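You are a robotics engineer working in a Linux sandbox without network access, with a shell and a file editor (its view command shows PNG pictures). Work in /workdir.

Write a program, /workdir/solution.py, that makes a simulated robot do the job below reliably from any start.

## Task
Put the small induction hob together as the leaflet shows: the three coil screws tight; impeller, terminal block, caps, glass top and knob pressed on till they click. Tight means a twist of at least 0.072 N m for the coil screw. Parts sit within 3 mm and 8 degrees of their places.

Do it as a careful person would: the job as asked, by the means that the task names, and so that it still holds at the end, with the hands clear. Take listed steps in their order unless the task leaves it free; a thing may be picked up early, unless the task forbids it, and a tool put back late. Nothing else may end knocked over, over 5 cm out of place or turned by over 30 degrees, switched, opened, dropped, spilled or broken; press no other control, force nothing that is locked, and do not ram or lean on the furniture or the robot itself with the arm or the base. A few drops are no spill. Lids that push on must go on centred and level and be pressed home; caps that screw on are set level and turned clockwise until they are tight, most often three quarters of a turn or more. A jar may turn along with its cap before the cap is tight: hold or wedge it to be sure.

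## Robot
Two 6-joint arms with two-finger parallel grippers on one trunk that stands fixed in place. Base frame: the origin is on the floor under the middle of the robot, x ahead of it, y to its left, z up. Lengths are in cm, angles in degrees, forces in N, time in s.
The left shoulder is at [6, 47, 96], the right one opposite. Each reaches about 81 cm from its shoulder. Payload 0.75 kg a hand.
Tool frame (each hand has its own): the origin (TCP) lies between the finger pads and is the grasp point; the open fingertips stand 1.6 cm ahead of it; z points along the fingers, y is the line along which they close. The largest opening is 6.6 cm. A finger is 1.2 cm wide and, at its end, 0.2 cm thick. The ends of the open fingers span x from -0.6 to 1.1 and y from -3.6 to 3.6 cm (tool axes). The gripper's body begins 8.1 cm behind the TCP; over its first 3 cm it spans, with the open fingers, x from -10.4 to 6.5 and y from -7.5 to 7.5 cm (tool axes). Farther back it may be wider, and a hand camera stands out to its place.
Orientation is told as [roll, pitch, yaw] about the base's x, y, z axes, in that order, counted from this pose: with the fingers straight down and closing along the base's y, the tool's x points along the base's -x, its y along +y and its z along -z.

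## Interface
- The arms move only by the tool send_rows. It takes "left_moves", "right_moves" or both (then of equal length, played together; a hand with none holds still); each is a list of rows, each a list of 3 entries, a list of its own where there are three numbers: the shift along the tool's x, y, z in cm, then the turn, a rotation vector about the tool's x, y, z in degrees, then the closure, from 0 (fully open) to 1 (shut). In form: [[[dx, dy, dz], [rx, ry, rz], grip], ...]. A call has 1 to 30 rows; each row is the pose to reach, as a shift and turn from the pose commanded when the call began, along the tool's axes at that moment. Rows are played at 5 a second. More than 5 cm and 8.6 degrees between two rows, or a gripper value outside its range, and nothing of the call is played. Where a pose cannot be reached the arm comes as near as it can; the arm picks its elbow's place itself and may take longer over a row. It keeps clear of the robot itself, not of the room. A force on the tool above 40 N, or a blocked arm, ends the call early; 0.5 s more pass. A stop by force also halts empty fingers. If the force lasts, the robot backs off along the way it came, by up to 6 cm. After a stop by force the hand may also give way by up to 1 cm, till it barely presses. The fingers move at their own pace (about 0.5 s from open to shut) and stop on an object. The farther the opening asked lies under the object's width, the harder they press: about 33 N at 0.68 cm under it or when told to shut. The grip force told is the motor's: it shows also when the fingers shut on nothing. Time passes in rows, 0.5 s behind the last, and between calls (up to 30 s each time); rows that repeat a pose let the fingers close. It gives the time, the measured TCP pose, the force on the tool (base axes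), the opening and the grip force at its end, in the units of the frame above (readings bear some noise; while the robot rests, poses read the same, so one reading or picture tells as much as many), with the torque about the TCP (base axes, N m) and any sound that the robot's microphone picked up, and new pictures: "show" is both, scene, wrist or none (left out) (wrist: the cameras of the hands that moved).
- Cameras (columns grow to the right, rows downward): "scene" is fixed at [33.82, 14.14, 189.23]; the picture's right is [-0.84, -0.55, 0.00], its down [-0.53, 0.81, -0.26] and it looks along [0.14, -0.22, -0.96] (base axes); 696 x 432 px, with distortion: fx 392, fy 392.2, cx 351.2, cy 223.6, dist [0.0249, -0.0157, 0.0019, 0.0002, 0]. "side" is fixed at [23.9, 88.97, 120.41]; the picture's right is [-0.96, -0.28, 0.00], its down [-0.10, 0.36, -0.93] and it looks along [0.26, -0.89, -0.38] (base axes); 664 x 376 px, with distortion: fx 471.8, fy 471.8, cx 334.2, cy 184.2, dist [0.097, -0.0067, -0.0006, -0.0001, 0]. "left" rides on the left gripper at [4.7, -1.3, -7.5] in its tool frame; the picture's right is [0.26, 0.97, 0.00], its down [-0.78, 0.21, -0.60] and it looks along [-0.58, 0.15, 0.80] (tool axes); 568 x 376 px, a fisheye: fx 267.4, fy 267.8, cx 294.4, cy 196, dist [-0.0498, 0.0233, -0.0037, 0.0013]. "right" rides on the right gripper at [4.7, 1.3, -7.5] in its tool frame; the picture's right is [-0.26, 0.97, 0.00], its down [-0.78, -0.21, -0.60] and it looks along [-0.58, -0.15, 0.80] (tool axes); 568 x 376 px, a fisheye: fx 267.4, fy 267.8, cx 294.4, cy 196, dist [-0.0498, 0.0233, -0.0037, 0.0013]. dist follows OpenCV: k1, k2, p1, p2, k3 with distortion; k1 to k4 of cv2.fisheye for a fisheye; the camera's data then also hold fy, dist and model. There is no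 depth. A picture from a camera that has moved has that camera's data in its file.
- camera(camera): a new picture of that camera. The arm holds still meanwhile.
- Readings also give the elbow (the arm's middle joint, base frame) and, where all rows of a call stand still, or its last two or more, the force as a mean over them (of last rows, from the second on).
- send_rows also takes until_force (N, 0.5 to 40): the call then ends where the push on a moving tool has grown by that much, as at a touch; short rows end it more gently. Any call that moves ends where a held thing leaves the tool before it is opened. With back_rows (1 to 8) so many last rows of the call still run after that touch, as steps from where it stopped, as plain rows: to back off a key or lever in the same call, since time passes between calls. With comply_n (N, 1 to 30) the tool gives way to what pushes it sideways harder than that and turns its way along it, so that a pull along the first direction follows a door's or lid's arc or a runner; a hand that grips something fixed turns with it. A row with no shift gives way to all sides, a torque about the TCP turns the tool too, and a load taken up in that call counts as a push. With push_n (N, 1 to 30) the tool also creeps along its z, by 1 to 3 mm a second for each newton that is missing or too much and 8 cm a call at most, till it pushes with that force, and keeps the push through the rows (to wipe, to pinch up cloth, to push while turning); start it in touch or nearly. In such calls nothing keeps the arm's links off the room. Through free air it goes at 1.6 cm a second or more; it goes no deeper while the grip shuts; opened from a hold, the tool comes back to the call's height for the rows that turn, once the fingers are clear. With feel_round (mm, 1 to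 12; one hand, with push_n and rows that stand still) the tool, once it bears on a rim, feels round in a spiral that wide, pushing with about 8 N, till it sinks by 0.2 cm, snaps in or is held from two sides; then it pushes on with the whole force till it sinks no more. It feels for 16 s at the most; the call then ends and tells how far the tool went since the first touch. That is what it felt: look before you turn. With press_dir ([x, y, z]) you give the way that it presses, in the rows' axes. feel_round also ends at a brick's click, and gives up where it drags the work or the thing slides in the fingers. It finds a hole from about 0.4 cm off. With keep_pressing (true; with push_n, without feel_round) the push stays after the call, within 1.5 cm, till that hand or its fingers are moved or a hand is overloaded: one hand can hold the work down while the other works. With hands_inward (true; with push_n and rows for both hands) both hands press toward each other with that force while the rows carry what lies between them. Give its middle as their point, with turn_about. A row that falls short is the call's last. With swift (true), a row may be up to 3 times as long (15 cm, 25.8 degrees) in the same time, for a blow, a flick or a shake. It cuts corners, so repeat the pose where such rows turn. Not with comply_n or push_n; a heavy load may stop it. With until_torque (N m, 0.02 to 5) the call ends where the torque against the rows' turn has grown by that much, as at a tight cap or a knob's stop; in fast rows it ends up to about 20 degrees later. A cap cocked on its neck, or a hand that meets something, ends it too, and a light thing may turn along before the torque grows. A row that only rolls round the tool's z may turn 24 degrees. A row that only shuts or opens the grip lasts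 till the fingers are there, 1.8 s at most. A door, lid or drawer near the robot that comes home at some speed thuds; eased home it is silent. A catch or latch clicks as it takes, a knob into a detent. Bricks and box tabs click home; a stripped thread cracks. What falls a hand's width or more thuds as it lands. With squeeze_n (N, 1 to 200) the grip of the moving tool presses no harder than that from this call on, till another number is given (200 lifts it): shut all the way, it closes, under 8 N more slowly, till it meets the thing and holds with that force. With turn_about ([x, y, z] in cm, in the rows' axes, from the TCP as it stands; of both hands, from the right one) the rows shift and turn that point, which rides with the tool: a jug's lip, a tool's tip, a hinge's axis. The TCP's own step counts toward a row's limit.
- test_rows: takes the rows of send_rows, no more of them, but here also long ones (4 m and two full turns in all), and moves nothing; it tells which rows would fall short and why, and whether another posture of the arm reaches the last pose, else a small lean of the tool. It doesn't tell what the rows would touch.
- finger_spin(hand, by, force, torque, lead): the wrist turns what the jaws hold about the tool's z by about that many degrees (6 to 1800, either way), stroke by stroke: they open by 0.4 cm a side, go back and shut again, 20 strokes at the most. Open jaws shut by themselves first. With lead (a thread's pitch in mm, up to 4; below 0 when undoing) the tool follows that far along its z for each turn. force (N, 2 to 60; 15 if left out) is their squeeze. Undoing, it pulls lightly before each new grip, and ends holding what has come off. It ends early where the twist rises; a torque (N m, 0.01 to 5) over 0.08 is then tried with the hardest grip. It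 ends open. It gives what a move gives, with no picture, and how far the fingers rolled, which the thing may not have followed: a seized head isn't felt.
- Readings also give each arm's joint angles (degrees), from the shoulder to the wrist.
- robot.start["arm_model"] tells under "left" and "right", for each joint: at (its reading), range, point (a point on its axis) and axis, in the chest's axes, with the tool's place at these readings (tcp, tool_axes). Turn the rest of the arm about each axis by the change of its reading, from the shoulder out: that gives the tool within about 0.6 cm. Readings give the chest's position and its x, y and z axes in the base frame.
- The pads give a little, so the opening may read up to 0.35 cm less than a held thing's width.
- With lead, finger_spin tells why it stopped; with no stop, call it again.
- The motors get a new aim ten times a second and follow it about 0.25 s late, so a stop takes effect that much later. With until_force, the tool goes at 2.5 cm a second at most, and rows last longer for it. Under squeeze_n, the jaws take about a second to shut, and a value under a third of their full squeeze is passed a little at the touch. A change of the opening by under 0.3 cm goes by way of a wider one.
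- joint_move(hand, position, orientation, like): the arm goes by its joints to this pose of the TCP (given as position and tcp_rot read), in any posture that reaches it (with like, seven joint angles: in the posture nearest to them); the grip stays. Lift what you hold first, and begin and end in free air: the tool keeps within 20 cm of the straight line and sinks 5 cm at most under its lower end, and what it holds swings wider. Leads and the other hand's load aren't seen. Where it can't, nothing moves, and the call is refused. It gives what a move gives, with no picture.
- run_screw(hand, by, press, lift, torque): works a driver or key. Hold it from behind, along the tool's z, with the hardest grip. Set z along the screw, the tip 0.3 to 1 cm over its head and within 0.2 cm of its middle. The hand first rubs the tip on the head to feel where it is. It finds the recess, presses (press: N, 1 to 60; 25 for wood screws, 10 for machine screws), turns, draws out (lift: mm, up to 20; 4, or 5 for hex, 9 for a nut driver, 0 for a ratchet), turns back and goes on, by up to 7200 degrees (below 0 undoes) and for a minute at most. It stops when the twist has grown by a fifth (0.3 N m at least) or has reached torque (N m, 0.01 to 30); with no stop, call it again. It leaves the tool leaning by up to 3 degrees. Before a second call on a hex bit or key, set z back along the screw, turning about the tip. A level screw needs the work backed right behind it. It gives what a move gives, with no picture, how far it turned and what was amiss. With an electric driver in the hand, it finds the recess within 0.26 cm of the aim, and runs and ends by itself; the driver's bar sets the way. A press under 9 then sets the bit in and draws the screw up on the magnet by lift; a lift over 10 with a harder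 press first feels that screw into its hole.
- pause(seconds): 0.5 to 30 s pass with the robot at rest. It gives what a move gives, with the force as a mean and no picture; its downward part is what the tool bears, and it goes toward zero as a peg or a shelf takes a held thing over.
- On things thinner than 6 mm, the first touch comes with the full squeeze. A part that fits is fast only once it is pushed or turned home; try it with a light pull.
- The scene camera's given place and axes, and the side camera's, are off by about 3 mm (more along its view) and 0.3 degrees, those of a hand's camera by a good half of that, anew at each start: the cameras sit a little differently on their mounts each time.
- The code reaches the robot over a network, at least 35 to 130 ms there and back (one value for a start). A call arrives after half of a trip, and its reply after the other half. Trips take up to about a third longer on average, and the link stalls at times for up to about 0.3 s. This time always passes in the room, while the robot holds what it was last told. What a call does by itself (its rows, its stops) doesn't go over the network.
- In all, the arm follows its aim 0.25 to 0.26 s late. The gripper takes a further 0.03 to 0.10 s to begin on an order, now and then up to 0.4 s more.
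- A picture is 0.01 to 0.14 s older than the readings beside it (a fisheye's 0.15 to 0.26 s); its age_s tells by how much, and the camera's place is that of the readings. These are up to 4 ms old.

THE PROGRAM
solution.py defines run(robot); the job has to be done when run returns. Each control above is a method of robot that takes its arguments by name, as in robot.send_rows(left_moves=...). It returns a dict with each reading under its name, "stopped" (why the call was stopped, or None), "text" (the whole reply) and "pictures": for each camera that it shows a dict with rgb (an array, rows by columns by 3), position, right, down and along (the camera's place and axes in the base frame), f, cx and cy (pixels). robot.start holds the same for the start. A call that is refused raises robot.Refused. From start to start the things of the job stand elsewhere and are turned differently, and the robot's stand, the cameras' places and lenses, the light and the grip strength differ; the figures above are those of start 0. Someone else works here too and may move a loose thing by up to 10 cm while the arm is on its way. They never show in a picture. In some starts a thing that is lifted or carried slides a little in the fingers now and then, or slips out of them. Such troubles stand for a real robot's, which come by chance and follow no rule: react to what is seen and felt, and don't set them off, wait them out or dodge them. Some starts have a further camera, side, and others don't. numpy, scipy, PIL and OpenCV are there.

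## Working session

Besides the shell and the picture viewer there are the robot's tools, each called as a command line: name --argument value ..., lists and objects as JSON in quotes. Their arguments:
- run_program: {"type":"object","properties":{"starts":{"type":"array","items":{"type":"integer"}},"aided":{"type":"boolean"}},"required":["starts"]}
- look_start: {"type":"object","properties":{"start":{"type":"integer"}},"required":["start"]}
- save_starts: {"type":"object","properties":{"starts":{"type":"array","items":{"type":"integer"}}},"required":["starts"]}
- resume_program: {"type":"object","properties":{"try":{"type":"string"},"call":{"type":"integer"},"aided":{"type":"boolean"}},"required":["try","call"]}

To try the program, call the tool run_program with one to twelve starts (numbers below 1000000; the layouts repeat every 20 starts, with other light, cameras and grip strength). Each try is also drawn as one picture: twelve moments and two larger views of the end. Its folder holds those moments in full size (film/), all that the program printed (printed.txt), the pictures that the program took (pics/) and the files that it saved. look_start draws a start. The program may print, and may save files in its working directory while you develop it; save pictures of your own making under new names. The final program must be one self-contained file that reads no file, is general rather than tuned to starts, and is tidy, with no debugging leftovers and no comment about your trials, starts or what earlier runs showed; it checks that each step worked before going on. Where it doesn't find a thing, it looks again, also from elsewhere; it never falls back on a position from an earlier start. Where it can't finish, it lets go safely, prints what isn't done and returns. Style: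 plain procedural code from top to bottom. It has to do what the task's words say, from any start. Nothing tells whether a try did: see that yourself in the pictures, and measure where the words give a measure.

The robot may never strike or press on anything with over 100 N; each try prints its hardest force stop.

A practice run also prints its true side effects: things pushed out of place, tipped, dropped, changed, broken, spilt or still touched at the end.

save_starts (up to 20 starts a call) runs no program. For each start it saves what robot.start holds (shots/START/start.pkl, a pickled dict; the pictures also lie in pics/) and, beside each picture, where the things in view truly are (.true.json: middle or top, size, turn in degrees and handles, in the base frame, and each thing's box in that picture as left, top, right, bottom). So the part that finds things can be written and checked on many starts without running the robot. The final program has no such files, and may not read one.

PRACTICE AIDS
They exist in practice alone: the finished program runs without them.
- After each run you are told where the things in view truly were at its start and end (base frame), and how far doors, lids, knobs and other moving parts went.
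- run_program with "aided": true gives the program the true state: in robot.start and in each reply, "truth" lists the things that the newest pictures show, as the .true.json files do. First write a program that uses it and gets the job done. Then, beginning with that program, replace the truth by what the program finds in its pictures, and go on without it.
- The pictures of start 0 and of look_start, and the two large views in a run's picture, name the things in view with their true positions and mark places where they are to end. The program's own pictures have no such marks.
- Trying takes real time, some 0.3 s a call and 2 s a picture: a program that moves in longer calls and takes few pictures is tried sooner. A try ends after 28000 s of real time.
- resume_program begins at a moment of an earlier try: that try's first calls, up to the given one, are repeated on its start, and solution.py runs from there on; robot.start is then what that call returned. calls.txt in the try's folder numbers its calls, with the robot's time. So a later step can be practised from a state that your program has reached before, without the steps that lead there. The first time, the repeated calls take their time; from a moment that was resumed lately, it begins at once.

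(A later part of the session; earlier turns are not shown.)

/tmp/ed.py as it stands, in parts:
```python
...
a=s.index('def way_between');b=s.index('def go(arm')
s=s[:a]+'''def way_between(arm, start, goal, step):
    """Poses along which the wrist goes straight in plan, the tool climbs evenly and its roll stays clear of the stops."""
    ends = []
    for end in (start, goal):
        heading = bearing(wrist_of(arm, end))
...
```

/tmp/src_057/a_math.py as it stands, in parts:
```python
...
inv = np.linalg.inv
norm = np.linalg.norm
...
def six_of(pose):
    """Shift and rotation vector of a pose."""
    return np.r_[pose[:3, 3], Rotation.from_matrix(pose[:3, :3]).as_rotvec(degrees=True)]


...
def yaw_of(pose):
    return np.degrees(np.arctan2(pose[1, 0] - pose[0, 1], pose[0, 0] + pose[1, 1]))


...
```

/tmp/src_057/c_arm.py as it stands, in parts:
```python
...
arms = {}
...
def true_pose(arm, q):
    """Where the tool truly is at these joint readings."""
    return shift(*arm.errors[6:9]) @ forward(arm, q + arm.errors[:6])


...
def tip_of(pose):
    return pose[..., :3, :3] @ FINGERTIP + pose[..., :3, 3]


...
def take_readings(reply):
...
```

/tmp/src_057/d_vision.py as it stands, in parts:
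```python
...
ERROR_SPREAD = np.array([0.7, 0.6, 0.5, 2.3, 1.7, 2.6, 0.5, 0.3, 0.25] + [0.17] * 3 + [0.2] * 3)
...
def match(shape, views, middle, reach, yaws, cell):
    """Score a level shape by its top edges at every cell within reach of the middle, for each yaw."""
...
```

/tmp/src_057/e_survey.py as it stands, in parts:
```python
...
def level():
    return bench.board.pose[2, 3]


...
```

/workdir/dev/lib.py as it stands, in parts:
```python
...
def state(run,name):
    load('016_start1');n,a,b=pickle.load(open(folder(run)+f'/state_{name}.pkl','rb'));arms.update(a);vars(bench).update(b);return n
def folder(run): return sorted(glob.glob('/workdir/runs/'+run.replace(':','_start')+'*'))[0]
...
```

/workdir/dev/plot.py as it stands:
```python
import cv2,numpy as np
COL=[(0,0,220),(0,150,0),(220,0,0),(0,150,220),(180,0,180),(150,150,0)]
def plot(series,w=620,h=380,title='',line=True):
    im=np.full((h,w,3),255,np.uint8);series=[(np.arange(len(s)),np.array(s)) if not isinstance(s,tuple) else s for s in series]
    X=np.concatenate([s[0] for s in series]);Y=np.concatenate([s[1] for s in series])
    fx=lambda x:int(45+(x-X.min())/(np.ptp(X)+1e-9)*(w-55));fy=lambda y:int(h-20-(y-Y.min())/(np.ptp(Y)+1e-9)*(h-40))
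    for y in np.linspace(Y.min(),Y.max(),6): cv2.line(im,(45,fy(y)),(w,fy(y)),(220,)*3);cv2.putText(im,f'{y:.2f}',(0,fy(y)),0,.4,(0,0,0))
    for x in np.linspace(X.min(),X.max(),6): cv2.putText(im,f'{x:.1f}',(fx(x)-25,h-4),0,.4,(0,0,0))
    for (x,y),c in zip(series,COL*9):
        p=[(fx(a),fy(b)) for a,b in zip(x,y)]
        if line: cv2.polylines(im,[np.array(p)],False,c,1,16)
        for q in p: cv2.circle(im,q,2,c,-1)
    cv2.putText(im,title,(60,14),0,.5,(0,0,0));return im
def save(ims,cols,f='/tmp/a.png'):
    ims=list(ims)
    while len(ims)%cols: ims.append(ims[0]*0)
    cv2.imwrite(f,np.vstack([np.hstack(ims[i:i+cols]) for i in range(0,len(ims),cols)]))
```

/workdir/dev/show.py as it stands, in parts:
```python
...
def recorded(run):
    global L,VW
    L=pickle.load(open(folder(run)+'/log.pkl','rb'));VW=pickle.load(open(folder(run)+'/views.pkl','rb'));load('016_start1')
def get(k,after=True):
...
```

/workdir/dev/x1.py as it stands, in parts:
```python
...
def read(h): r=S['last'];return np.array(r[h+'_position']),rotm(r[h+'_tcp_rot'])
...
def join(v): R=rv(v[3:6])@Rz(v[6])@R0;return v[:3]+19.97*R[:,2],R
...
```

```bash
cd /workdir && cat > dev/calls.py <<'EOF'
# calls.py RUN a b hand : readings call by call
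exec(open('/workdir/dev/show.py').read())
recorded(sys.argv[1]);get(len(VW)-1);a=arms[sys.argv[4]]
for c in range(int(sys.argv[2]),int(sys.argv[3])+1):
    d=L[c];take_readings(d);aim=true_pose(a,d['aim'][a.name])
    print(c,d['call'][:4],round(d['time']),'tip',tip_of(a.pose)-(0,0,level()),'miss',tip_of(a.pose)-tip_of(aim),'z',a.pose[:3,2],'F',a.force,'T',d.get(a.name+'_wrist_torque'),a.gap)
print(a.q)
EOF
python dev/calls.py 057:36 1788 1801 right; python dev/calls.py 057:36 1839 1846 right; cat > /tmp/a.py <<'EOF'
exec(open('/workdir/dev/lib.py').read())
for st in (26,27,28,29,30,31,32,34,35,36):
    state(f'057:{st}','t2')
    print(st,arms['left'].errors,arms['right'].errors)
print(ERROR_SPREAD)
EOF
python /tmp/a.py; grep -h -A4 "\-\-\-\- heat\|\-\-\-\- sensor" runs/057_start{29,32,35}/notes.txt | cut -c1-100
```

```text
1788 send 2804 tip [ 41.14 -31.98   4.95] miss [0.17 0.19 0.11] z [ 0.43  0.25 -0.87] F [ 0.6 -0.4  1. ] T [-0.02, 0.05, 0.08] 2.4
1789 send 2805 tip [ 41.14 -31.99   4.93] miss [0.17 0.18 0.09] z [ 0.43  0.25 -0.87] F [-0.21  0.07  0.57] T [-0.03, -0.05, -0.05] 2.4
1790 send 2806 tip [ 40.79 -32.09   3.08] miss [-0.26  0.06 -0.26] z [ 0.41  0.25 -0.88] F [ 0.4  0.2 -0.3] T [0.06, 0.07, 0.08] 2.4
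1791 send 2807 tip [ 40.56 -32.3    2.45] miss [-0.49 -0.15 -0.39] z [ 0.4   0.24 -0.89] F [-3.1 -1.   1.6] T [0.16, 0.12, 0.0] 2.4
1792 send 2808 tip [ 40.39 -32.29   1.95] miss [-0.66 -0.14 -0.29] z [ 0.38  0.24 -0.89] F [-2.5 -1.6  1.9] T [-0.12, -0.08, -0.03] 2.4
1793 send 2809 tip [ 40.52 -32.2    1.39] miss [-0.53 -0.05 -0.36] z [ 0.38  0.24 -0.89] F [-2.6 -1.   1.6] T [-0.1, -0.02, -0.04] 2.4
1794 send 2810 tip [ 40.59 -32.23   1.31] miss [-0.45 -0.08 -0.03] z [ 0.38  0.24 -0.89] F [-12.8  -5.7  16.3] T [-0.3, -0.04, -0.05] 2.38
1795 send 2815 tip [ 40.77 -32.38   1.31] miss [-0.28 -0.23 -0.04] z [ 0.39  0.24 -0.89] F [-14.03  -7.38  15.97] T [-0.15, 0.09, 0.03] 2.05
1796 send 2816 tip [ 40.78 -32.42   1.3 ] miss [-0.27 -0.27 -0.05] z [ 0.39  0.24 -0.89] F [-15.78  -8.39  18.29] T [-0.04, 0.26, 0.11] 1.92
1797 send 2817 tip [ 40.84 -32.41   1.34] miss [-0.21 -0.26 -0.  ] z [ 0.39  0.24 -0.89] F [-14.7  -9.8  19.1] T [0.22, 0.33, 0.22] 1.89
1798 send 2818 tip [ 40.84 -32.42   1.34] miss [-0.21 -0.27 -0.  ] z [ 0.39  0.24 -0.89] F [-15.42  -9.    19.88] T [0.2, 0.33, 0.17] 1.86
1799 send 2819 tip [ 40.83 -32.42   1.35] miss [-0.21 -0.27  0.01] z [ 0.39  0.24 -0.89] F [-15.4  -9.   19.6] T [0.19, 0.39, 0.19] 1.84
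1800 send 2821 tip [ 40.84 -32.42   1.35] miss [-0.21 -0.28  0.  ] z [ 0.39  0.24 -0.89] F [-15.2  -8.5  19.8] T [0.18, 0.32, 0.11] 1.81
1801 send 2822 tip [ 40.83 -32.5    1.46] miss [-0.01 -0.07  0.12] z [ 0.39  0.24 -0.89] F [-6.3 -3.4  9.9] T [0.09, 0.23, 0.21] 1.43
[  20.95   17.07  137.07   91.74    2.6  -103.02]
1839 send 2894 tip [ 40.88 -32.56   4.68] miss [-0.25 -0.39 -0.16] z [ 0.43  0.23 -0.88] F [-0.6 -0.7  1.7] T [0.08, 0.15, 0.01] 2.38
1840 send 2896 tip [ 40.32 -32.73   3.04] miss [-0.75 -0.39 -0.3 ] z [ 0.4   0.22 -0.89] F [-0.4 -0.7  0.1] T [-0.09, -0.12, -0.03] 2.38
1841 send 2897 tip [ 40.14 -32.81   2.58] miss [-0.94 -0.47 -0.26] z [ 0.39  0.21 -0.9 ] F [-1.5 -0.9  1.3] T [0.03, 0.1, 0.11] 2.38
1842 send 2898 tip [ 39.9  -32.75   1.84] miss [-1.17 -0.41 -0.4 ] z [ 0.38  0.21 -0.9 ] F [-3.1 -2.1  3.1] T [0.01, 0.02, 0.04] 2.38
1843 send 2898 tip [ 39.72 -32.45   1.29] miss [-1.35 -0.11 -0.45] z [ 0.36  0.22 -0.91] F [-3.5 -0.7  2.3] T [-0.08, -0.13, -0.03] 2.38
1844 send 2899 tip [ 39.83 -32.35   1.05] miss [-1.25 -0.01 -0.29] z [ 0.36  0.22 -0.91] F [-12.8  -6.4  14.4] T [-0.22, 0.0, -0.06] 2.35
1845 send 2905 tip [ 40.17 -32.76   1.08] miss [-0.91 -0.42 -0.27] z [ 0.37  0.22 -0.9 ] F [-12.23  -8.34  14.9 ] T [-0.12, 0.0, 0.02] 1.38
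1846 send 2906 tip [ 40.34 -33.12   1.26] miss [-0.73 -0.78 -0.08] z [ 0.37  0.22 -0.9 ] F [-14.35  -9.46  18.28] T [0.1, 0.23, 0.18] 0.84
[ 20.75  16.78 137.51  76.89   1.88 -88.59]
26 [ 0.   -0.06  0.17  1.51  0.06 -0.05  0.06  0.01 -0.04  0.33  0.12 -0.3  -0.14  0.01 -0.08] [ 0.18  0.07 -0.07  1.11 -2.1   5.72 -0.06 -0.01  0.04  0.3   0.05  0.12  0.02 -0.12  0.25]
27 [-0.25  0.17 -0.16  2.23  0.8  -2.3   0.1  -0.12  0.03  0.09 -0.13 -0.26  0.03  0.09  0.04] [ 0.53  0.06 -0.33 -0.65 -1.32  0.48 -0.07  0.12 -0.03 -0.3   0.04  0.18 -0.13 -0.01  0.01]
28 [ 0.08  0.06 -0.43 -1.19  0.39 -0.32  0.08 -0.03 -0.09 -0.21 -0.11 -0.09 -0.13  0.06 -0.13] [ 0.13 -0.03  0.33 -1.51  0.33 -4.7  -0.06  0.03  0.09  0.09 -0.09 -0.07 -0.24 -0.25  0.08]
29 [ 0.1   0.17 -0.45 -1.69 -0.69  2.44  0.02 -0.03 -0.03  0.27 -0.09 -0.14 -0.05 -0.22 -0.31] [ 0.03  0.15 -0.11 -1.87  1.16  2.89 -0.03  0.04  0.03  0.17  0.12 -0.17 -0.11 -0.06  0.27]
30 [ 0.2   0.17 -0.01  1.27  1.58 -1.8   0.03  0.01  0.07  0.22 -0.03 -0.33 -0.19 -0.22 -0.03] [-0.16 -0.06 -0.18  2.06 -0.71  0.8  -0.01 -0.   -0.07 -0.02  0.1   0.05  0.16  0.12  0.04]
31 [-0.79  0.26 -0.55  3.15 -2.43  1.57 -0.76  0.14  0.15 -0.24  0.1   0.2  -0.16  0.03 -0.04] [-1.58 -0.2  -0.88  6.03  1.46 -1.87  0.75 -0.14 -0.15 -0.25  0.03 -0.04  0.1   0.09  0.08]
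32 [-0.26  0.15 -0.16  1.39  0.09 -0.24  0.09 -0.1   0.05  0.29  0.04 -0.38 -0.01 -0.16 -0.14] [ 0.5   0.13 -0.43 -1.25 -0.5  -0.49 -0.07  0.09 -0.05  0.   -0.02  0.25 -0.16  0.13  0.19]
34 [ 1.3   0.08 -0.64 -3.9  -1.38 -3.43  0.21  0.18 -0.04 -0.11  0.11 -0.    0.    0.13 -0.02] [-0.33  0.06 -0.26  0.92 -3.61  0.6  -0.27 -0.14  0.04 -0.    0.12 -0.34 -0.03  0.02  0.29]
35 [-1.4   0.    0.26  3.2  -1.48 -1.72 -0.35 -0.06 -0.06  0.2  -0.05 -0.44  0.02  0.06 -0.19] [ 0.26  0.08  0.35 -1.59  2.07 -0.19  0.35  0.06  0.05  0.24  0.08 -0.3  -0.05 -0.05  0.2 ]
36 [-0.57  0.25 -0.45  1.66 -1.03  1.74 -0.49  0.01  0.05 -0.2   0.05 -0.05 -0.13  0.02 -0.11] [-1.14 -0.14 -0.36  3.    2.88  0.1   0.5  -0.01 -0.05  0.05  0.11 -0.15  0.3   0.06  0.17]
[0.7  0.6  0.5  2.3  1.7  2.6  0.5  0.3  0.25 0.17 0.17 0.17 0.2  0.2  0.2 ]
2268 c1540 v168 ---- sensor holder right 30 3.07
2278 c1543 v169 refit sensor holder 0.27 [ 0.26 -0.41 0. 0. 0. 0. ]
2278 c1543 v169 SETBACK the sensor holder is not where it was 
2334 c1578 v181 find glass top [0.82 0.74] [59.11 34.85 75.31]
2334 c1578 v181 find base [0.68 0.57] [54.55 -5.16 75.25]
--
2334 c1578 v181 ---- sensor holder right 30 3.07
2349 c1580 v182 refit sensor holder 0.83 [-0.07 0.05 0. -0. -0. -0. ]
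2355 c1586 v182 at grasp [ 0.02 -0.02 -0.01] [-2. 0.6 2.3]
2356 c1587 v182 soft 1.55 6.2
2357 c1588 v182 closed [-0.01 -0.1 -0.12] 1.48
--
2386 c1610 v185 ---- heat sensor right 30 3.11
2393 c1612 v186 refit heat sensor 0.83 [ 0.07 0.12 0. 0. -0. -0. ]
2400 c1619 v186 at grasp [ 0.12 0.01 -0. ] [1.1 0.2 1.2]
2402 c1620 v186 soft 1.53 4.6
2403 c1621 v186 closed [0.01 0.09 0.01] 1.44
--
2786 c1768 v242 ---- sensor holder right 30 3.37
2796 c1771 v243 refit sensor holder 0.76 [ 0.04 -0.05 0. -0. -0. 0. ]
2802 c1778 v243 at grasp [-0.08 -0.05 -0.09] [ 2.2 0.1 -2.3]
2804 c1779 v243 soft 1.56 5.4
2805 c1780 v243 closed [ 0.01 -0.11 -0.02] 1.48
--
2834 c1801 v246 ---- heat sensor right 30 3.41
2841 c1803 v247 refit heat sensor 0.77 [ 0.01 0.03 0. 0. -0. -0. ]
2846 c1808 v247 at grasp [-0.04 0.05 -0.01] [-3. -0.2 2.6]
2847 c1809 v247 soft 1.53 5.3
2849 c1810 v247 closed [ 0.13 0.05 -0.02] 1.46
--
2130 c1463 v164 ---- sensor holder right 25 2.93
2140 c1466 v165 refit sensor holder 0.77 [-0.03 0.04 -0. -0. -0. -0. ]
2145 c1472 v165 at grasp [ 0. 0.01 -0.02] [-3. -0.1 1.9]
2147 c1473 v165 soft 1.57 6.2
2148 c1474 v165 closed [ 0.05 -0.07 -0. ] 1.47
--
2176 c1495 v168 ---- heat sensor right 30 2.99
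2182 c1497 v169 refit heat sensor 0.72 [ 0.29 0.24 0.01 0. -0. -0. ]
2187 c1502 v169 at grasp [-0.19 -0.01 0.13] [-13.3 -5.2 14.1]
2188 c1503 v169 soft 1.57 4.0
2189 c1504 v169 closed [ 0.14 -0.19 0.15] 1.46grep: warning: stray \ before -
grep: warning: stray \ before -
grep: warning: stray \ before -
grep: warning: stray \ before -
grep: warning: stray \ before -
grep: warning: stray \ before -
grep: warning: stray \ before -
```

```bash
cd /workdir && cat > /tmp/a.py <<'EOF'
exec(open('/workdir/dev/show.py').read())
import re
for st in (27,28,29,31,32,35,36):
    recorded(f'057:{st}');get(len(VW)-1)
    marks=[(int(m[1]),m[2]) for m in re.finditer(r'c(\d+) v\d+ STATE (t\d+)',open(folder(f'057:{st}')+'/notes.txt').read())]
    B=[]
    for d in L:
        take_readings(d);B.append(min(a.q[4]*np.cos(np.radians(a.q[3])) for a in arms.values()))
    print(st,' '.join(f'{n}:{min(B[a:b]):.0f}' for (a,n),(b,_) in zip([(0,'t0')]+marks,marks) if b>a and min(B[a:b])<25))
    last={}
    for k in range(30,len(VW)):
        a,b=VW[k-1]['things'],VW[k]['things']
        if len(a)==len(b) and VW[k]['i']-VW[k-1]['i']<12 and sum(norm(p-q)>1e-6 for (_,p),(_,q) in zip(a,b))>3:
            for n,q in b:
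                p=min((p for m,p in a if m==n),key=lambda p:norm((p-q)[:3,3]))
                if norm((p-q)[:3,3])>.6 or abs(yaw_of(inv(p)@q))>4: print('   moved',k,n,six_of(p)[[0,1,2,5]],six_of(q)[[0,1,2,5]])
EOF
python /tmp/a.py; python dev/sum.py '057:*' | cut -c1-260 | head -70
```

```text
27 t10:23 t16:24 t18:24
   moved 47 terminal block [ 46.93 -33.18  75.24  -0.13] [ 50.57 -35.12  75.25 -12.39]
28 t10:23
   moved 62 impeller [ 59.93 -41.92  75.22  -0.39] [ 67.59 -42.96  75.22  -0.39]
   moved 62 spring [ 52.52 -34.94  75.22  -0.39] [ 40.64 -21.74  75.22  -0.39]
   moved 62 screw [ 40.59 -25.81  75.23  -0.39] [ 41.2  -33.45  75.22  -0.39]
   moved 114 spring [ 52.52 -34.92  75.22  -0.39] [ 52.52 -39.4   75.22  -0.39]
   moved 114 screw [ 41.2  -33.45  75.22  -0.39] [ 41.22 -32.07  75.22  -0.39]
29 t17:23 t18:24 t21:2 t22:-5 t24:23
   moved 182 knob [ 40.49 -39.37  75.21  -0.58] [ 38.5  -39.15  75.22  -0.58]
   moved 182 sensor holder [ 52.68 -44.45  75.22  -0.58] [ 50.4  -43.99  75.22  -0.58]
   moved 182 heat sensor [ 40.56 -32.92  75.32  -0.58] [ 38.75 -32.67  75.32  -0.58]
31 t10:22 t17:24
   moved 54 fan frame [ 70.2  -39.92  75.48   0.27] [ 71.44 -38.09  75.49   0.6 ]
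32 t10:23 t21:6 t22:-4
   moved 54 fan frame [ 70.11 -41.33  75.23   0.2 ] [ 68.52 -38.43  75.23   0.31]
35 t10:25 t17:21 t21:10 t22:-2 t24:22
36 t10:25 t17:21 t21:3
   moved 169 screw [  40.71  -25.27   75.31 -105.16] [ 40.73 -25.27  75.31  -0.16]
   moved 238 sensor holder [ 52.65 -43.37  75.3   44.84] [ 52.62 -42.89  75.31  -0.16]
   moved 253 sensor holder [ 52.62 -42.89  75.31  44.84] [ 52.66 -42.45  75.3   -0.16]
== start26 [t7 c392]
 SETBACK the fingers landed on the base 
623 v65 [t6 c356] power modul right 30 4.84 r.74,.03 g-.02,-.06,-.14 h.74 h.77 L.03,-.02,.04 F8 r.71,.05 SETBACK no hold on the base  SETBACK no hold on the base  SETBACK no hold on the base  SETBACK no hold on the base  SETBACK no hold on the base 
== start27 [t19 c1189]
267 v33 [t2 c71] termi block right 8 1.16 r.27,.49 SETBACK the terminal block is not where it was 
587 v64 [t6 c358] power modul right 30 4.42 r.69,.04 g.07,-.00,-.04 h.69 h.71 L.10,-.01,.01 F7 r.68,.07 SETBACK the fingers landed on the base 
1348 v136 [t17 c911] screw right 14 1.26 r.73,.09 g.04,.07,-.07 h.66 h.68 L.07,.06,-.20 F6 r.28,.11 DOUBT r.53,.04 g-.04,-.04,-.15 h.44!.55,.17,-1.05 h.53 L.07,.10,-.39 F6 r.64,.07
== start28 [t17 c913]
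475 v48 [t5 c282] impel right 0 0.03 r.20,.06 SETBACK the impeller is not where it was 
599 v64 [t6 c348] power modul right 30 3.89 r.75,.02 g.01,-.04,-.04 h.69!.27,.63,5.15 h.73 L.04,.03,.04 F6 r.66,.03
1000 v96 [t12 c623] sprin right 0 0.04 r.48,.29 g.05,.01,-.01 h.41 h.40 L.13,.10,.00 F6 r.47,.19 DOUBT r.50,.06 g-.06,.03,-.12 SETBACK the fingers missed the spring 
1352 v133 [t16 c845] screw right 8 0.21 r.81,.06 g.16,.06,-.05 h.58 h.65 L.07,.02,.07 F6 r.77,.02 SETBACK there is no way to get the screw to its seat  SETBACK there is no way to get the screw to its seat  SETBACK there is no way to get the screw to its seat  
== start29 [t29 c1841]
2268 v168 [t21 c1523] senso holde right 30 3.07 r.27,.41 SETBACK the sensor holder is not where it was 
== start30 [t2 c71]
 SETBACK no hold on the base  SETBACK no hold on the base  SETBACK no hold on the base  SETBACK no hold on the base  SETBACK no hold on the base 
== start31 [t19 c1304]
376 v40 [t3 c178] fan frame right 25 3.65 r.27,1.03 SETBACK the fan frame is not where it was 
557 v61 [t5 c329] impel right 8 0.2 r.95,.03 g-.04,.05,.01 h.73!-.17,.00,3.93 h.73 L.13,.10,-.14 F7
1065 v104 [t14 c724] coil right 35 5.42 r.76,.09 g.01,.04,-.07 h.76 h.76 L.13,.01,.35 F9 r.80,.26 DOUBT r.79,.01 g.05,.08,-.07 h.74 h.76 L.10,.02,.39 F5 r.79,.31 DOUBT r.79,.01 g.04,-.00,-.05 h.77 h.76 L.17,.01,.46 F4 L.18,-.15,.25 F9 r.78,.22
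1386 v132 [t17 c970] screw right 14 1.24 r.73,.07 g.06,.02,-.01 h.49 h.40 L-.02,-.02,.06 F7 r.74,.04 SETBACK the fingers landed on the base 
== start32 [t29 c2031]
385 v40 [t3 c174] fan frame right 25 3.68 r.79,.03 SETBACK the fingers landed on the fan frame 
1116 v104 [t14 c714] coil right 35 5.29 r.77,.07 g.18,.03,.04 SETBACK stopped in row 7 (right hand): the held thing left t
1192 v117 [t14 c714] coil right 35 5.13 r.77,.03 g.09,-.01,.06 h.75 h.76 L.11,-.01,.32 F9 r.76,.28 DOUBT r.77,.04 g-.01,.08,-.06 h.76 h.77 L.03,-.14,.05 F8 r.76,.07
1286 v125 [t15 c824] screw right 14 1.13 r.75,.06 g.10,.03,-.00 h.43 h.43 L-.04,-.00,-.01 F8 r.80,.01 SETBACK the fingers landed on the base  SETBACK the fingers landed on the base 
2786 v242 [t21 c1751] senso holde right 30 3.37 r.76,.05 g.01,-.11,-.02 h.76!-.02,.17,-8.86 h.69 L.09,.03,-.04 F10 r.86,.08
== start34 [t2 c71]
 SETBACK no hold on the base  SETBACK no hold on the base  SETBACK no hold on the base  SETBACK no hold on the base  SETBACK no hold on the base 
== start35 [t29 c1719]
2176 v168 [t22 c1495] heat senso right 30 2.99 r.72,.29 g.14,-.19,.15 h.69!.02,-.52,-1.66 h.68 R-.08 L.09,-.03,.28 F6 r.80,.03
== start36 [t22 c1787]
 SETBACK the fingers landed on the base 
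1148 v109 [t15 c754] screw right 14 1.02 r.69,.13 g-.01,-.10,-.13 h.45 h.42 L.04,.04,.01 F6 r.75,.02 SETBACK the fingers landed on the base  SETBACK the fingers landed on the base 
1505 v153 [t17 c968] screw right 14 0.86 r.72,.09 g.00,.12,-.03 h.41 h.29 L.12,-.01,-.25 F10 SETBACK the screw is not seen in the hand 
2535 v222 [t21 c1611] senso holde right 30 3.11 r.69,.25 g-.04,.02,-.08 h.74 h.77 R-.25 L.11,.13,.02 F8 SETBACK the sensor holder has slid in the fingers 
2637 v237 [t21 c1611] senso holde right 30 3.14 r.66,.20 g-.02,-.03,-.05 h.73 h.72 R-.23 L.13,.02,.01 F6 SETBACK the sensor holder has slid in the fingers 
2798 v256 [t22 c1787] heat senso right 30 3.15 r.71,.07 g-.27,-.27,-.05 SETBACK the fingers missed the heat sensor  SETBACK stopped in row 1 (right hand): the force on the tool
2881 v269 [t22 c1787] heat senso right 30 3.17 r.71,.17 SETBACK stopped in row 2 (right hand): the force on the tool
2962 v282 [t22 c1787] heat senso right 30 3.18 r.69,.06 SETBACK stopped in row 2 (right hand): the force on the tool
3046 v295 [t22 c1787] heat senso right 30 3.18 r.72,.08 g-.46,-.07,-.09 SETBACK the fingers missed the heat sensor 
```

```bash
cd /workdir && cat > dev/slides.py <<'EOF'
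import sys,glob,re,numpy as np
num=lambda s:[float(x) for x in re.findall(r'-?\d+\.?\d*',s)]
for f in sorted(glob.glob('/workdir/runs/'+sys.argv[1].replace(':','_start'))):
  out='';cur=[]
  for l in list(open(f+'/notes.txt'))+['0 c0 v0 x']:
    m=re.match(r'(\d+) c(\d+) v(-?\d+) (.*)',l)
    if not m: continue
    t,c,v,s=m.groups()
    if s.startswith('slide') and len(num(s))==17: cur.append([int(t)]+num(s))
    elif cur:
      a=np.array(cur);cur=[];lag=np.hypot(a[:,[7,10]],a[:,[8,11]]).max();ld=np.hypot(a[:,[13,15]],a[:,[14,16]]).max()
      out+=f' | {a[0,0]:.0f}: {a[0,3]:.0f}>{a[-1,3]:.0f} {lag:.1f} {ld:.0f}N'
  print(f[-2:],out)
EOF
python dev/slides.py '057:*'; grep -h "lying" runs/057_start{29,32,35,36}/notes.txt | cut -c1-70 | awk '{printf "%s %s %s %s %s;  ", $1,$6,$7,$8,$10} NR%10==0 {print ""}'
```

```text
26  | 182: 2>-15 0.6 7N | 302: -21>-65 0.7 7N | 328: -72>-116 0.4 5N | 353: -124>180 0.4 6N | 433: -180>-104 0.6 6N | 470: -104>-89 0.6 7N | 686: -88>-65 0.7 6N
27  | 176: 1>-16 0.5 7N | 201: -23>-68 0.5 7N | 225: -72>-117 0.7 6N | 250: -125>180 0.6 7N | 411: -178>-103 0.5 9N | 442: -103>-90 0.4 6N | 643: -90>-62 0.4 6N | 750: -55>-7 0.5 8N | 778: -4>1 0.3 7N | 912: 1>64 0.3 7N | 942: 71>91 0.4 6N | 1042: 90>90 0.4 5N | 1232: 90>63 0.3 6N | 1256: 54>-18 0.4 7N | 1282: -29>-92 2.8 7N | 1444: -90>-118 0.3 6N | 1468: -126>-179 0.6 6N
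28  | 179: 0>-16 0.5 7N | 204: -24>-74 0.6 7N | 231: -78>-117 0.6 6N | 256: -125>179 0.6 7N | 339: -178>-98 0.6 7N | 373: -95>-90 0.5 5N | 656: -89>-66 0.3 6N | 685: -59>0 0.4 8N | 712: 1>0 0.4 6N | 857: -1>65 0.5 7N | 888: 72>90 0.3 5N | 991: 89>89 0.3 5N | 1311: 89>174 0.5 10N | 1344: 175>179 0.3 6N
29  | 180: 0>-16 0.4 7N | 205: -24>-74 0.7 7N | 232: -75>-117 0.5 6N | 258: -125>179 0.6 7N | 343: -180>-101 0.5 6N | 377: -100>-91 0.7 6N | 594: -90>-64 0.3 6N | 623: -56>-2 0.6 7N | 649: -1>0 0.5 6N | 794: -1>65 0.6 7N | 826: 72>91 0.4 6N | 933: 89>89 0.4 5N | 1136: 89>62 0.4 5N | 1161: 52>-7 0.4 6N | 1195: -12>-84 0.9 7N | 1225: -87>-91 0.4 6N | 1331: -90>-118 0.4 6N | 1357: -127>180 0.4 7N | 1927: 178>110 0.6 7N | 1961: 106>90 1.2 6N | 2258: 90>88 0.3 5N | 2488: 90>61 1.0 6N | 2512: 54>2 0.7 7N
30  | 178: 3>74 0.8 8N | 212: 79>115 0.5 5N
31  | 174: 2>-16 0.5 7N | 199: -21>-68 0.5 7N | 224: -73>-117 0.8 6N | 249: -126>180 0.9 7N | 333: -178>-104 0.6 8N | 365: -100>-90 0.6 6N | 656: -90>-62 0.4 6N | 680: -55>-5 0.4 8N | 708: -3>0 0.4 7N | 844: -1>64 0.4 6N | 874: 70>91 0.5 6N | 971: 89>89 0.3 5N | 1245: 90>62 0.3 6N | 1272: 53>-4 0.5 6N | 1304: -7>-67 0.5 7N | 1330: -73>-90 0.4 6N | 1441: -89>-117 0.5 6N | 1543: -127>-179 0.7 8N
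32  | 180: 2>77 0.7 9N | 215: 77>118 0.5 6N | 240: 125>175 0.4 7N | 268: 176>180 0.5 6N | 337: -178>-102 0.8 6N | 374: -102>-90 0.4 6N | 675: -90>-63 0.4 6N | 701: -56>-6 0.4 6N | 731: -3>1 0.4 7N | 878: 0>63 0.6 7N | 910: 70>91 0.4 6N | 1015: 90>90 0.4 5N | 1344: 91>63 0.4 5N | 1531: 54>-9 0.5 6N | 1565: -14>-85 0.7 7N | 1594: -88>-90 0.2 6N | 1707: -90>-117 0.5 6N | 1736: -126>-179 0.5 6N | 2294: 180>114 0.7 8N | 2327: 108>91 0.3 6N | 2775: 90>89 0.3 5N | 2934: 90>62 0.3 6N | 2960: 52>3 0.5 7N
34  | 176: 1>-16 0.5 7N
35  | 176: 1>-68 0.5 7N | 204: -73>-117 0.5 6N | 229: -126>179 0.6 8N | 311: -180>-96 0.6 6N | 343: -94>-91 0.5 5N | 540: -90>-66 0.3 6N | 565: -60>2 0.6 7N | 592: 0>-0 0.3 6N | 730: -1>68 0.6 7N | 761: 72>90 0.6 6N | 867: 90>89 0.3 5N | 1061: 89>62 0.3 6N | 1085: 53>-6 0.6 6N | 1112: -9>-86 0.7 6N | 1142: -89>-91 0.2 6N | 1247: -91>-118 0.5 6N | 1272: -128>-180 0.5 8N | 1808: 179>107 0.5 8N | 1844: 98>90 0.4 6N | 2120: 89>89 0.4 5N | 2274: 90>63 0.4 6N | 2298: 53>2 0.6 7N
36  | 273: 2>80 0.7 7N | 303: 80>117 0.8 6N | 327: 125>178 0.6 7N | 354: 177>179 0.6 7N | 428: -180>-100 0.7 7N | 462: -100>-91 0.4 6N | 669: -89>-63 0.5 6N | 698: -57>0 0.6 7N | 726: 1>1 0.4 6N | 867: -1>70 0.6 8N | 899: 73>91 0.6 6N | 1009: 90>89 0.5 5N | 1202: 89>63 0.6 6N | 1227: 54>-7 0.5 6N | 1345: -8>-82 0.9 6N | 1452: -87>-91 0.4 6N | 1663: -90>-118 0.4 6N | 1691: -127>-180 0.4 6N | 2194: 179>110 0.6 8N | 2228: 104>90 0.4 6N | 2525: 90>89 0.4 5N
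1386 [-0.01 0.06 0.13 -0.03;  1628 [ 0.42 0.35 0.31;  1631 [ 0.06 0.01 0.38;  1910 [ 0.42 0.35 0.3;  1984 [-0.32 0.23 0.15 0.21;  2243 [ 0.49 0.34 0.33;  2445 [-0.02 0.06 0.14 -0.02;  2473 [ 0.14 -0.02 0.49;  2690 [-0.01 -0.02 0.13 0.05;  2718 [-0.1 -0.1 0.12 0.29;  
1766 [-0.03 0.09 0.13 -0.03;  2021 [ 0.42 0.21 0.31;  2024 [ 0.01 0.01 0.33;  2277 [ 0.5 0.32 0.27;  2351 [-0.01 0.01 0.12 0.08;  2566 [-0.06 0.96 0.11 -0.14;  2643 [-0.02 0.01 0.06 -0.08;  2761 [-0.15 0.44 0.07 -0.14;  2890 [-0.01 0.01 0.05 -0.02;  2919 [-0.16 -0.06 0.05 -0.2;  
3142 [ 0.03 -0.01 -0.1;  3170 [-0.16 -0.02 0.05 -0.1;  1301 [ 0.01 0.06 0.32;  1546 [ 0.28 0.32 0.22;  1550 [ 0.03 0.01 0.37;  1792 [ 0.69 0.99 0.16;  1866 [-0. 0.02 0.1 0.04;  2106 [ 0.57 0.52 0.17;  2230 [ 0.03 -0.01 0.34;  2259 [ 0.03 -0.05 0.24;  
2459 [-0.04 -0. 0.07 0.02;  2486 [ 0.08 -0. 0.31;  1721 [-0. 0.06 0.13 -0.05;  1944 [ 0.52 0.47 0.3;  1948 [ 0.02 0.03 0.32;  2178 [ 0.42 0.35 0.3;  2251 [ 0.04 0.02 0.37;  2510 [ 0.45 0.43 0.32;  
```

```bash
cd /workdir && grep -h "slide\|confirm" runs/057_start27/notes.txt | awk '$1>1270 && $1<1330' | cut -c1-150 | cut -d' ' -f1,5-; grep -h "slide\|confirm" runs/057_start29/notes.txt | awk '$1>1915 && $1<1990' | cut -c1-150 | cut -d' ' -f1,5-; cat src/d_vision.py | sed -n 1,400p | grep -n "^def \|^FLAT\|^ERROR" ; sed -n '/^def refit/,/^def [a-z_]*(.*plan/p' src/d_vision.py | head -30
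```

```text
1276 base 0.74 [-0.02 0.11 0.05 0.13 0.25 0.54]
1282 [ 60.42 -1.25 -29.24] [ 60.04 -0.84 -27.23] [-0.3 -0.19 0.01 0.1 0.45 -0.02] [ 2.39 5.81 -2.36 -5.8 ] 0.0
1283 [ 59.65 -1.25 -37.08] [ 59.79 -0.84 -36.14] [ 0.15 0.11 0.01 0.35 0.41 -0.02] [ 1.86 4.6 -3.52 -3.46] 0.0
1285 [ 60.3 -1.28 -46.39] [ 60.29 -0.84 -45.05] [-0.07 0.02 0. 0.29 0.38 -0.03] [ 4.55 4.95 -3.18 -3.66] 0.0
1286 [ 60.3 -1.28 -54.92] [ 60.29 -0.84 -53.96] [-0.09 0.14 0.02 0.18 0.39 -0.02] [ 4.34 4.05 -4.14 -2.59] 0.0
1287 [ 59.78 -1.24 -63.92] [ 59.79 -0.84 -62.87] [-0.12 0.08 -0.01 0.21 0.31 0. ] [ 4.07 3.29 -4.74 -1.52] 0.0
1288 [ 59.87 -1.14 -70.86] [ 60.04 -0.84 -71.78] [ 0.34 0.47 0.02 -0.02 0.49 0.01] [ 5.46 2.61 -4.6 -0.81] 0.0
1289 [ 60.05 -1.17 -72.75] [ 59.29 -0.84 -80.69] [ 0.84 2.05 -0.01 -2.17 1.78 -0.07] [ 5.22 2.04 -5.59 -0.06] 0.0
1290 [ 58.67 -0.96 -90.37] [ 58.54 -0.84 -89.6 ] [-0.33 -0.07 -0.04 -0.03 0.02 -0.02] [ 5.38 2.75 -6.96 0.91] 0.0
1292 [ 56.67 -2.1 -92.45] [ 56.98 -2.07 -89.6 ] [-0.4 -0.48 -0.06 0.68 -0.54 -0. ] [-0.23 -1.29 -7.18 0.04] 0.0
1293 [ 55.46 -3.4 -92.21] [ 55.68 -3.3 -89.6 ] [-0.43 -0.37 -0.07 0.55 -0.42 -0.01] [-0. -2.36 -5.23 -0.98] 0.0
1294 [ 54.72 -4.12 -91.58] [ 54.81 -4.13 -89.6 ] [-0.4 -0.37 -0.06 0.35 -0.4 -0.01] [-0.86 -2.24 -4.2 -1.07] 0.0
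1328 base 0.72 [ 0.06 -0.08 0.07 -0. -0.05 0.91]
1921 base 0.81 [ 0. -0.01 0.09 0.33 -0.08 0.24]
1927 [ 57.01 5.99 178.11] [ 56.88 6.73 -179.69] [-0.43 0.18 -0.01 0.31 0.46 -0. ] [ 5.3 -2.56 -3.34 -5.7 ] 0.0
1928 [ 56.94 3.92 178.99] [ 56.94 4.38 -179.69] [-0.18 0.13 -0. 0.26 0.31 0.01] [ 2.32 -3.12 -2.76 -4.7 ] 0.0
1930 [ 57.06 1.48 178.96] [ 56.99 2.04 -179.69] [-0.25 0.22 0.02 0.21 0.39 0.02] [ 3.37 -2.87 -3.17 -5.01] 0.0
1931 [ 57.25 -0.82 179.11] [ 57.29 -0.3 -179.69] [-0.11 0.21 0.02 0.29 0.37 0.02] [ 3.69 -2.71 -2.63 -4.78] 0.0
1932 [ 58.27 -2.31 177.29] [ 58.33 -1.87 177.28] [0.05 0.47 0.01 0.06 0.42 0. ] [ 6.85 -1.04 -0.86 -3.58] 0.0
1934 [ 58.92 -2.21 168.37] [ 59.08 -1.87 168.19] [ 0.19 0.4 -0. 0.13 0.35 -0. ] [ 6.08 2.69 -4.65 -0.47] 0.0
1935 [ 59.58 -2.16 158.88] [ 59.83 -1.87 159.1 ] [ 0.21 0.28 0.01 0.28 0.22 -0.01] [ 6.41 1.87 -4.69 0.55] 0.0
1936 [ 59.66 -2.18 149.96] [ 59.83 -1.87 150.01] [ 0.16 0.32 -0.01 0.17 0.29 -0.03] [ 6.19 1.01 -5.25 1.69] 0.0
1937 [ 59.65 -2.19 139.7 ] [ 59.83 -1.87 140.92] [-0.13 0.21 -0.01 0.27 0.02 -0.03] [ 6.08 0.23 -5.12 2.81] 0.0
1938 [ 60.07 -2.26 131.64] [ 60.08 -1.87 131.83] [-0.05 0.38 -0.01 0.01 0.35 -0.04] [ 5.73 -0.57 -4.14 3.86] 0.0
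1940 [ 59.86 -2.16 122.23] [ 60.08 -1.87 122.74] [ 0.08 0.29 -0.02 0.21 0.16 -0.05] [ 5.2 -1.29 -4.47 4.94] 0.0
1941 [ 59.73 -2.08 115.95] [ 59.83 -1.87 116.68] [-0.11 0.22 -0.01 0.08 0.03 -0.07] [ 4.64 -1.95 -3.89 5.96] 0.0
1942 [ 59.61 -1.99 109.61] [ 59.83 -1.87 110.62] [-0.07 0.17 -0.01 0.17 -0.11 -0.08] [ 4.29 -2.42 -3.16 6.36] 0.0
1955 base 0.77 [ 0.03 0.01 -0.02 0.12 -0.11 0.14]
1961 [ 60.14 -2.35 106.28] [ 59.83 -1.87 103.84] [ 0.19 0.96 -0.03 -1.01 0.71 -0.04] [ 4.83 1.4 -4.21 -1.13] 0.0
1962 [59.1 -2.38 95.56] [59.08 -1.87 95.18] [ 0.06 0.57 -0.01 -0.12 0.56 0.01] [ 3.57 1.66 -5.4 -0.27] 0.0
1964 [57.92 -1.33 88.36] [57.87 -1.23 89.42] [-0.31 -0.04 -0.04 0.22 -0.07 -0.04] [ 2.26 2.35 -4.36 2.07] 0.0
1965 [55.83 1.01 89.52] [56.01 0.69 89.42] [ 0.2 -0.32 -0.03 0.15 -0.3 -0.04] [-5.01 4.04 -1.29 3.47] 0.0
1966 [55.38 2.71 90.2 ] [55.39 2.61 89.42] [ 0.2 -0.01 -0.06 -0.18 0.04 -0.04] [-3.48 4.89 0.93 4.35] 0.0
1967 [54.69 4.74 89.53] [54.78 4.53 89.42] [ 0.12 -0.22 -0.03 0.06 -0.18 -0.06] [-3.33 4.75 0.35 4.34] 0.0
1968 [54.09 6.72 90.35] [54.16 6.44 89.42] [ 0.31 -0.17 -0.04 -0.16 -0.1 -0.05] [-3.42 4.73 0.72 4.24] 0.0
10:ERROR_SPREAD = np.array([0.7, 0.6, 0.5, 2.3, 1.7, 2.6, 0.5, 0.3, 0.25] + [0.17] * 3 + [0.2] * 3)
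13:FLAT = np.array([0.3, 0.3, 0.02, 0.01, 0.01, 3])
16:def finger_sections(gap, heights):
23:def given_pose(picture):
29:def place_view(view):
36:def project(view, points):
53:def sample(image, pixels, method=cv2.INTER_LINEAR):
57:def mask_view(view):
69:def view_of(picture, arm=None):
79:def slopes_of(view):
83:def ridges_of(view):
91:def look(arm=None):
98:def sighting(view, thing, others=()):
111:def finger_sighting(view):
124:def edge_motion(view, thing, edges):
135:def edge_offsets(view, thing, edges, width):
156:def support_of(sightings):
166:def rough_guess(sightings, nudges, stiffness):
188:def adjust(sightings, arrange, spread, widths=(1.5, 1.2, 1, 1), start=None):
216:def refit(thing, views, spread, others=()):
228:def grid_of(corner, counts, cell):
233:def plan_view(views, grid, z):
253:def match(shape, views, middle, reach, yaws, cell):
275:def best_match(shape, views, middle, reach, yaws, cell):
def refit(thing, views, spread, others=()):
    """Correct a thing's pose by the pictures; gives the support for it."""
    start = thing.pose

    def arrange(numbers):
        thing.pose = start @ nudge(numbers)

    sightings = [sighting(view, thing, others) for view in views]
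    adjust(sightings, arrange, spread)
    return support_of(sightings)


def grid_of(corner, counts, cell):
    """Points of a level grid."""
    return np.dstack([*np.indices(counts), np.zeros(counts)]) * cell + corner


def plan_view(views, grid, z):
    """What the views show at a level: edges (their doubled direction, as two numbers) and colour."""
    points = cv2.resize(grid, None, fx=0.25, fy=0.25) + (0, 0, z)
    fine = np.dstack(np.indices(grid.shape[:2])[::-1]).astype(np.float32) / 4 - 0.375
    total, weights, ones = np.zeros((5, *grid.shape[:2]), np.float32), 1e-3, np.ones(3, np.float32)
    for view in views:
        steepness = (view.pose[2, 3] - z) / norm(points - view.pose[:3, 3], axis=-1)
        pixels, weight = (cv2.remap(layer.astype(np.float32), fine, None, cv2.INTER_LINEAR, borderMode=cv2.BORDER_REPLICATE)
                          for layer in (project(view, points), steepness ** 4))
        weight *= sample(view.free, pixels)
        colour = sample(view.image, pixels)
        smooth = cv2.GaussianBlur(colour, (0, 0), 0.7) / 32
        a, b = cv2.Scharr(smooth, -1, 0, 1), cv2.Scharr(smooth, -1, 1, 0)
```

```bash
cd /workdir && grep -h "find spring\|find screw\|find heat" runs/057_start28/notes.txt | cut -c1-140|head -9; python dev/show.py 057:28 6 110 3 93 94 96 97 99 100 && cp /tmp/a.png /tmp/b.png && python dev/show.py 057:31 3 0 1 107 108 112 && python - <<'EOF'
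import cv2,numpy as np
a,b=cv2.imread('/tmp/b.png'),cv2.imread('/tmp/a.png');w=max(a.shape[1],b.shape[1])
cv2.imwrite('/tmp/a.png',np.vstack([cv2.copyMakeBorder(x,0,0,0,w-x.shape[1],0) for x in(a,b)]))
EOF
```

```text
104 c56 v24 find screwdriver [0.57 0.31] [40.13 37.93 75.24]
104 c56 v24 find heat sensor [0.83 0.35] [ 40.54 -32.77 75.33]
104 c56 v24 find spring [0.57 0.54 0.41] [ 52.51 -34.95 75.23] [ 52.47 -39.35 75.23]
104 c56 v24 find screw [0.76 0.7 0.65 0.12] [ 40.63 -21.82 75.24] [ 40.58 -25.77 75.24] [ 40.57 -17.76 75.24]
539 c320 v61 find screwdriver [0.64 0.49] [40.11 37.89 75.22]
539 c320 v61 find heat sensor [0.82 0.3 ] [ 40.54 -32.77 75.32]
539 c320 v61 find spring [0.51 0.41 0.4 ] [ 52.52 -34.92 75.22] [ 40.64 -21.74 75.22]
539 c320 v61 find screw [0.69 0.58 0.44 0.39] [ 40.58 -25.83 75.22] [ 40.68 -17.72 75.22] [ 41.2 -33.45 75.22]
1114 c717 v113 find screwdriver [0.64 0.51] [40.15 37.9 75.22]
```

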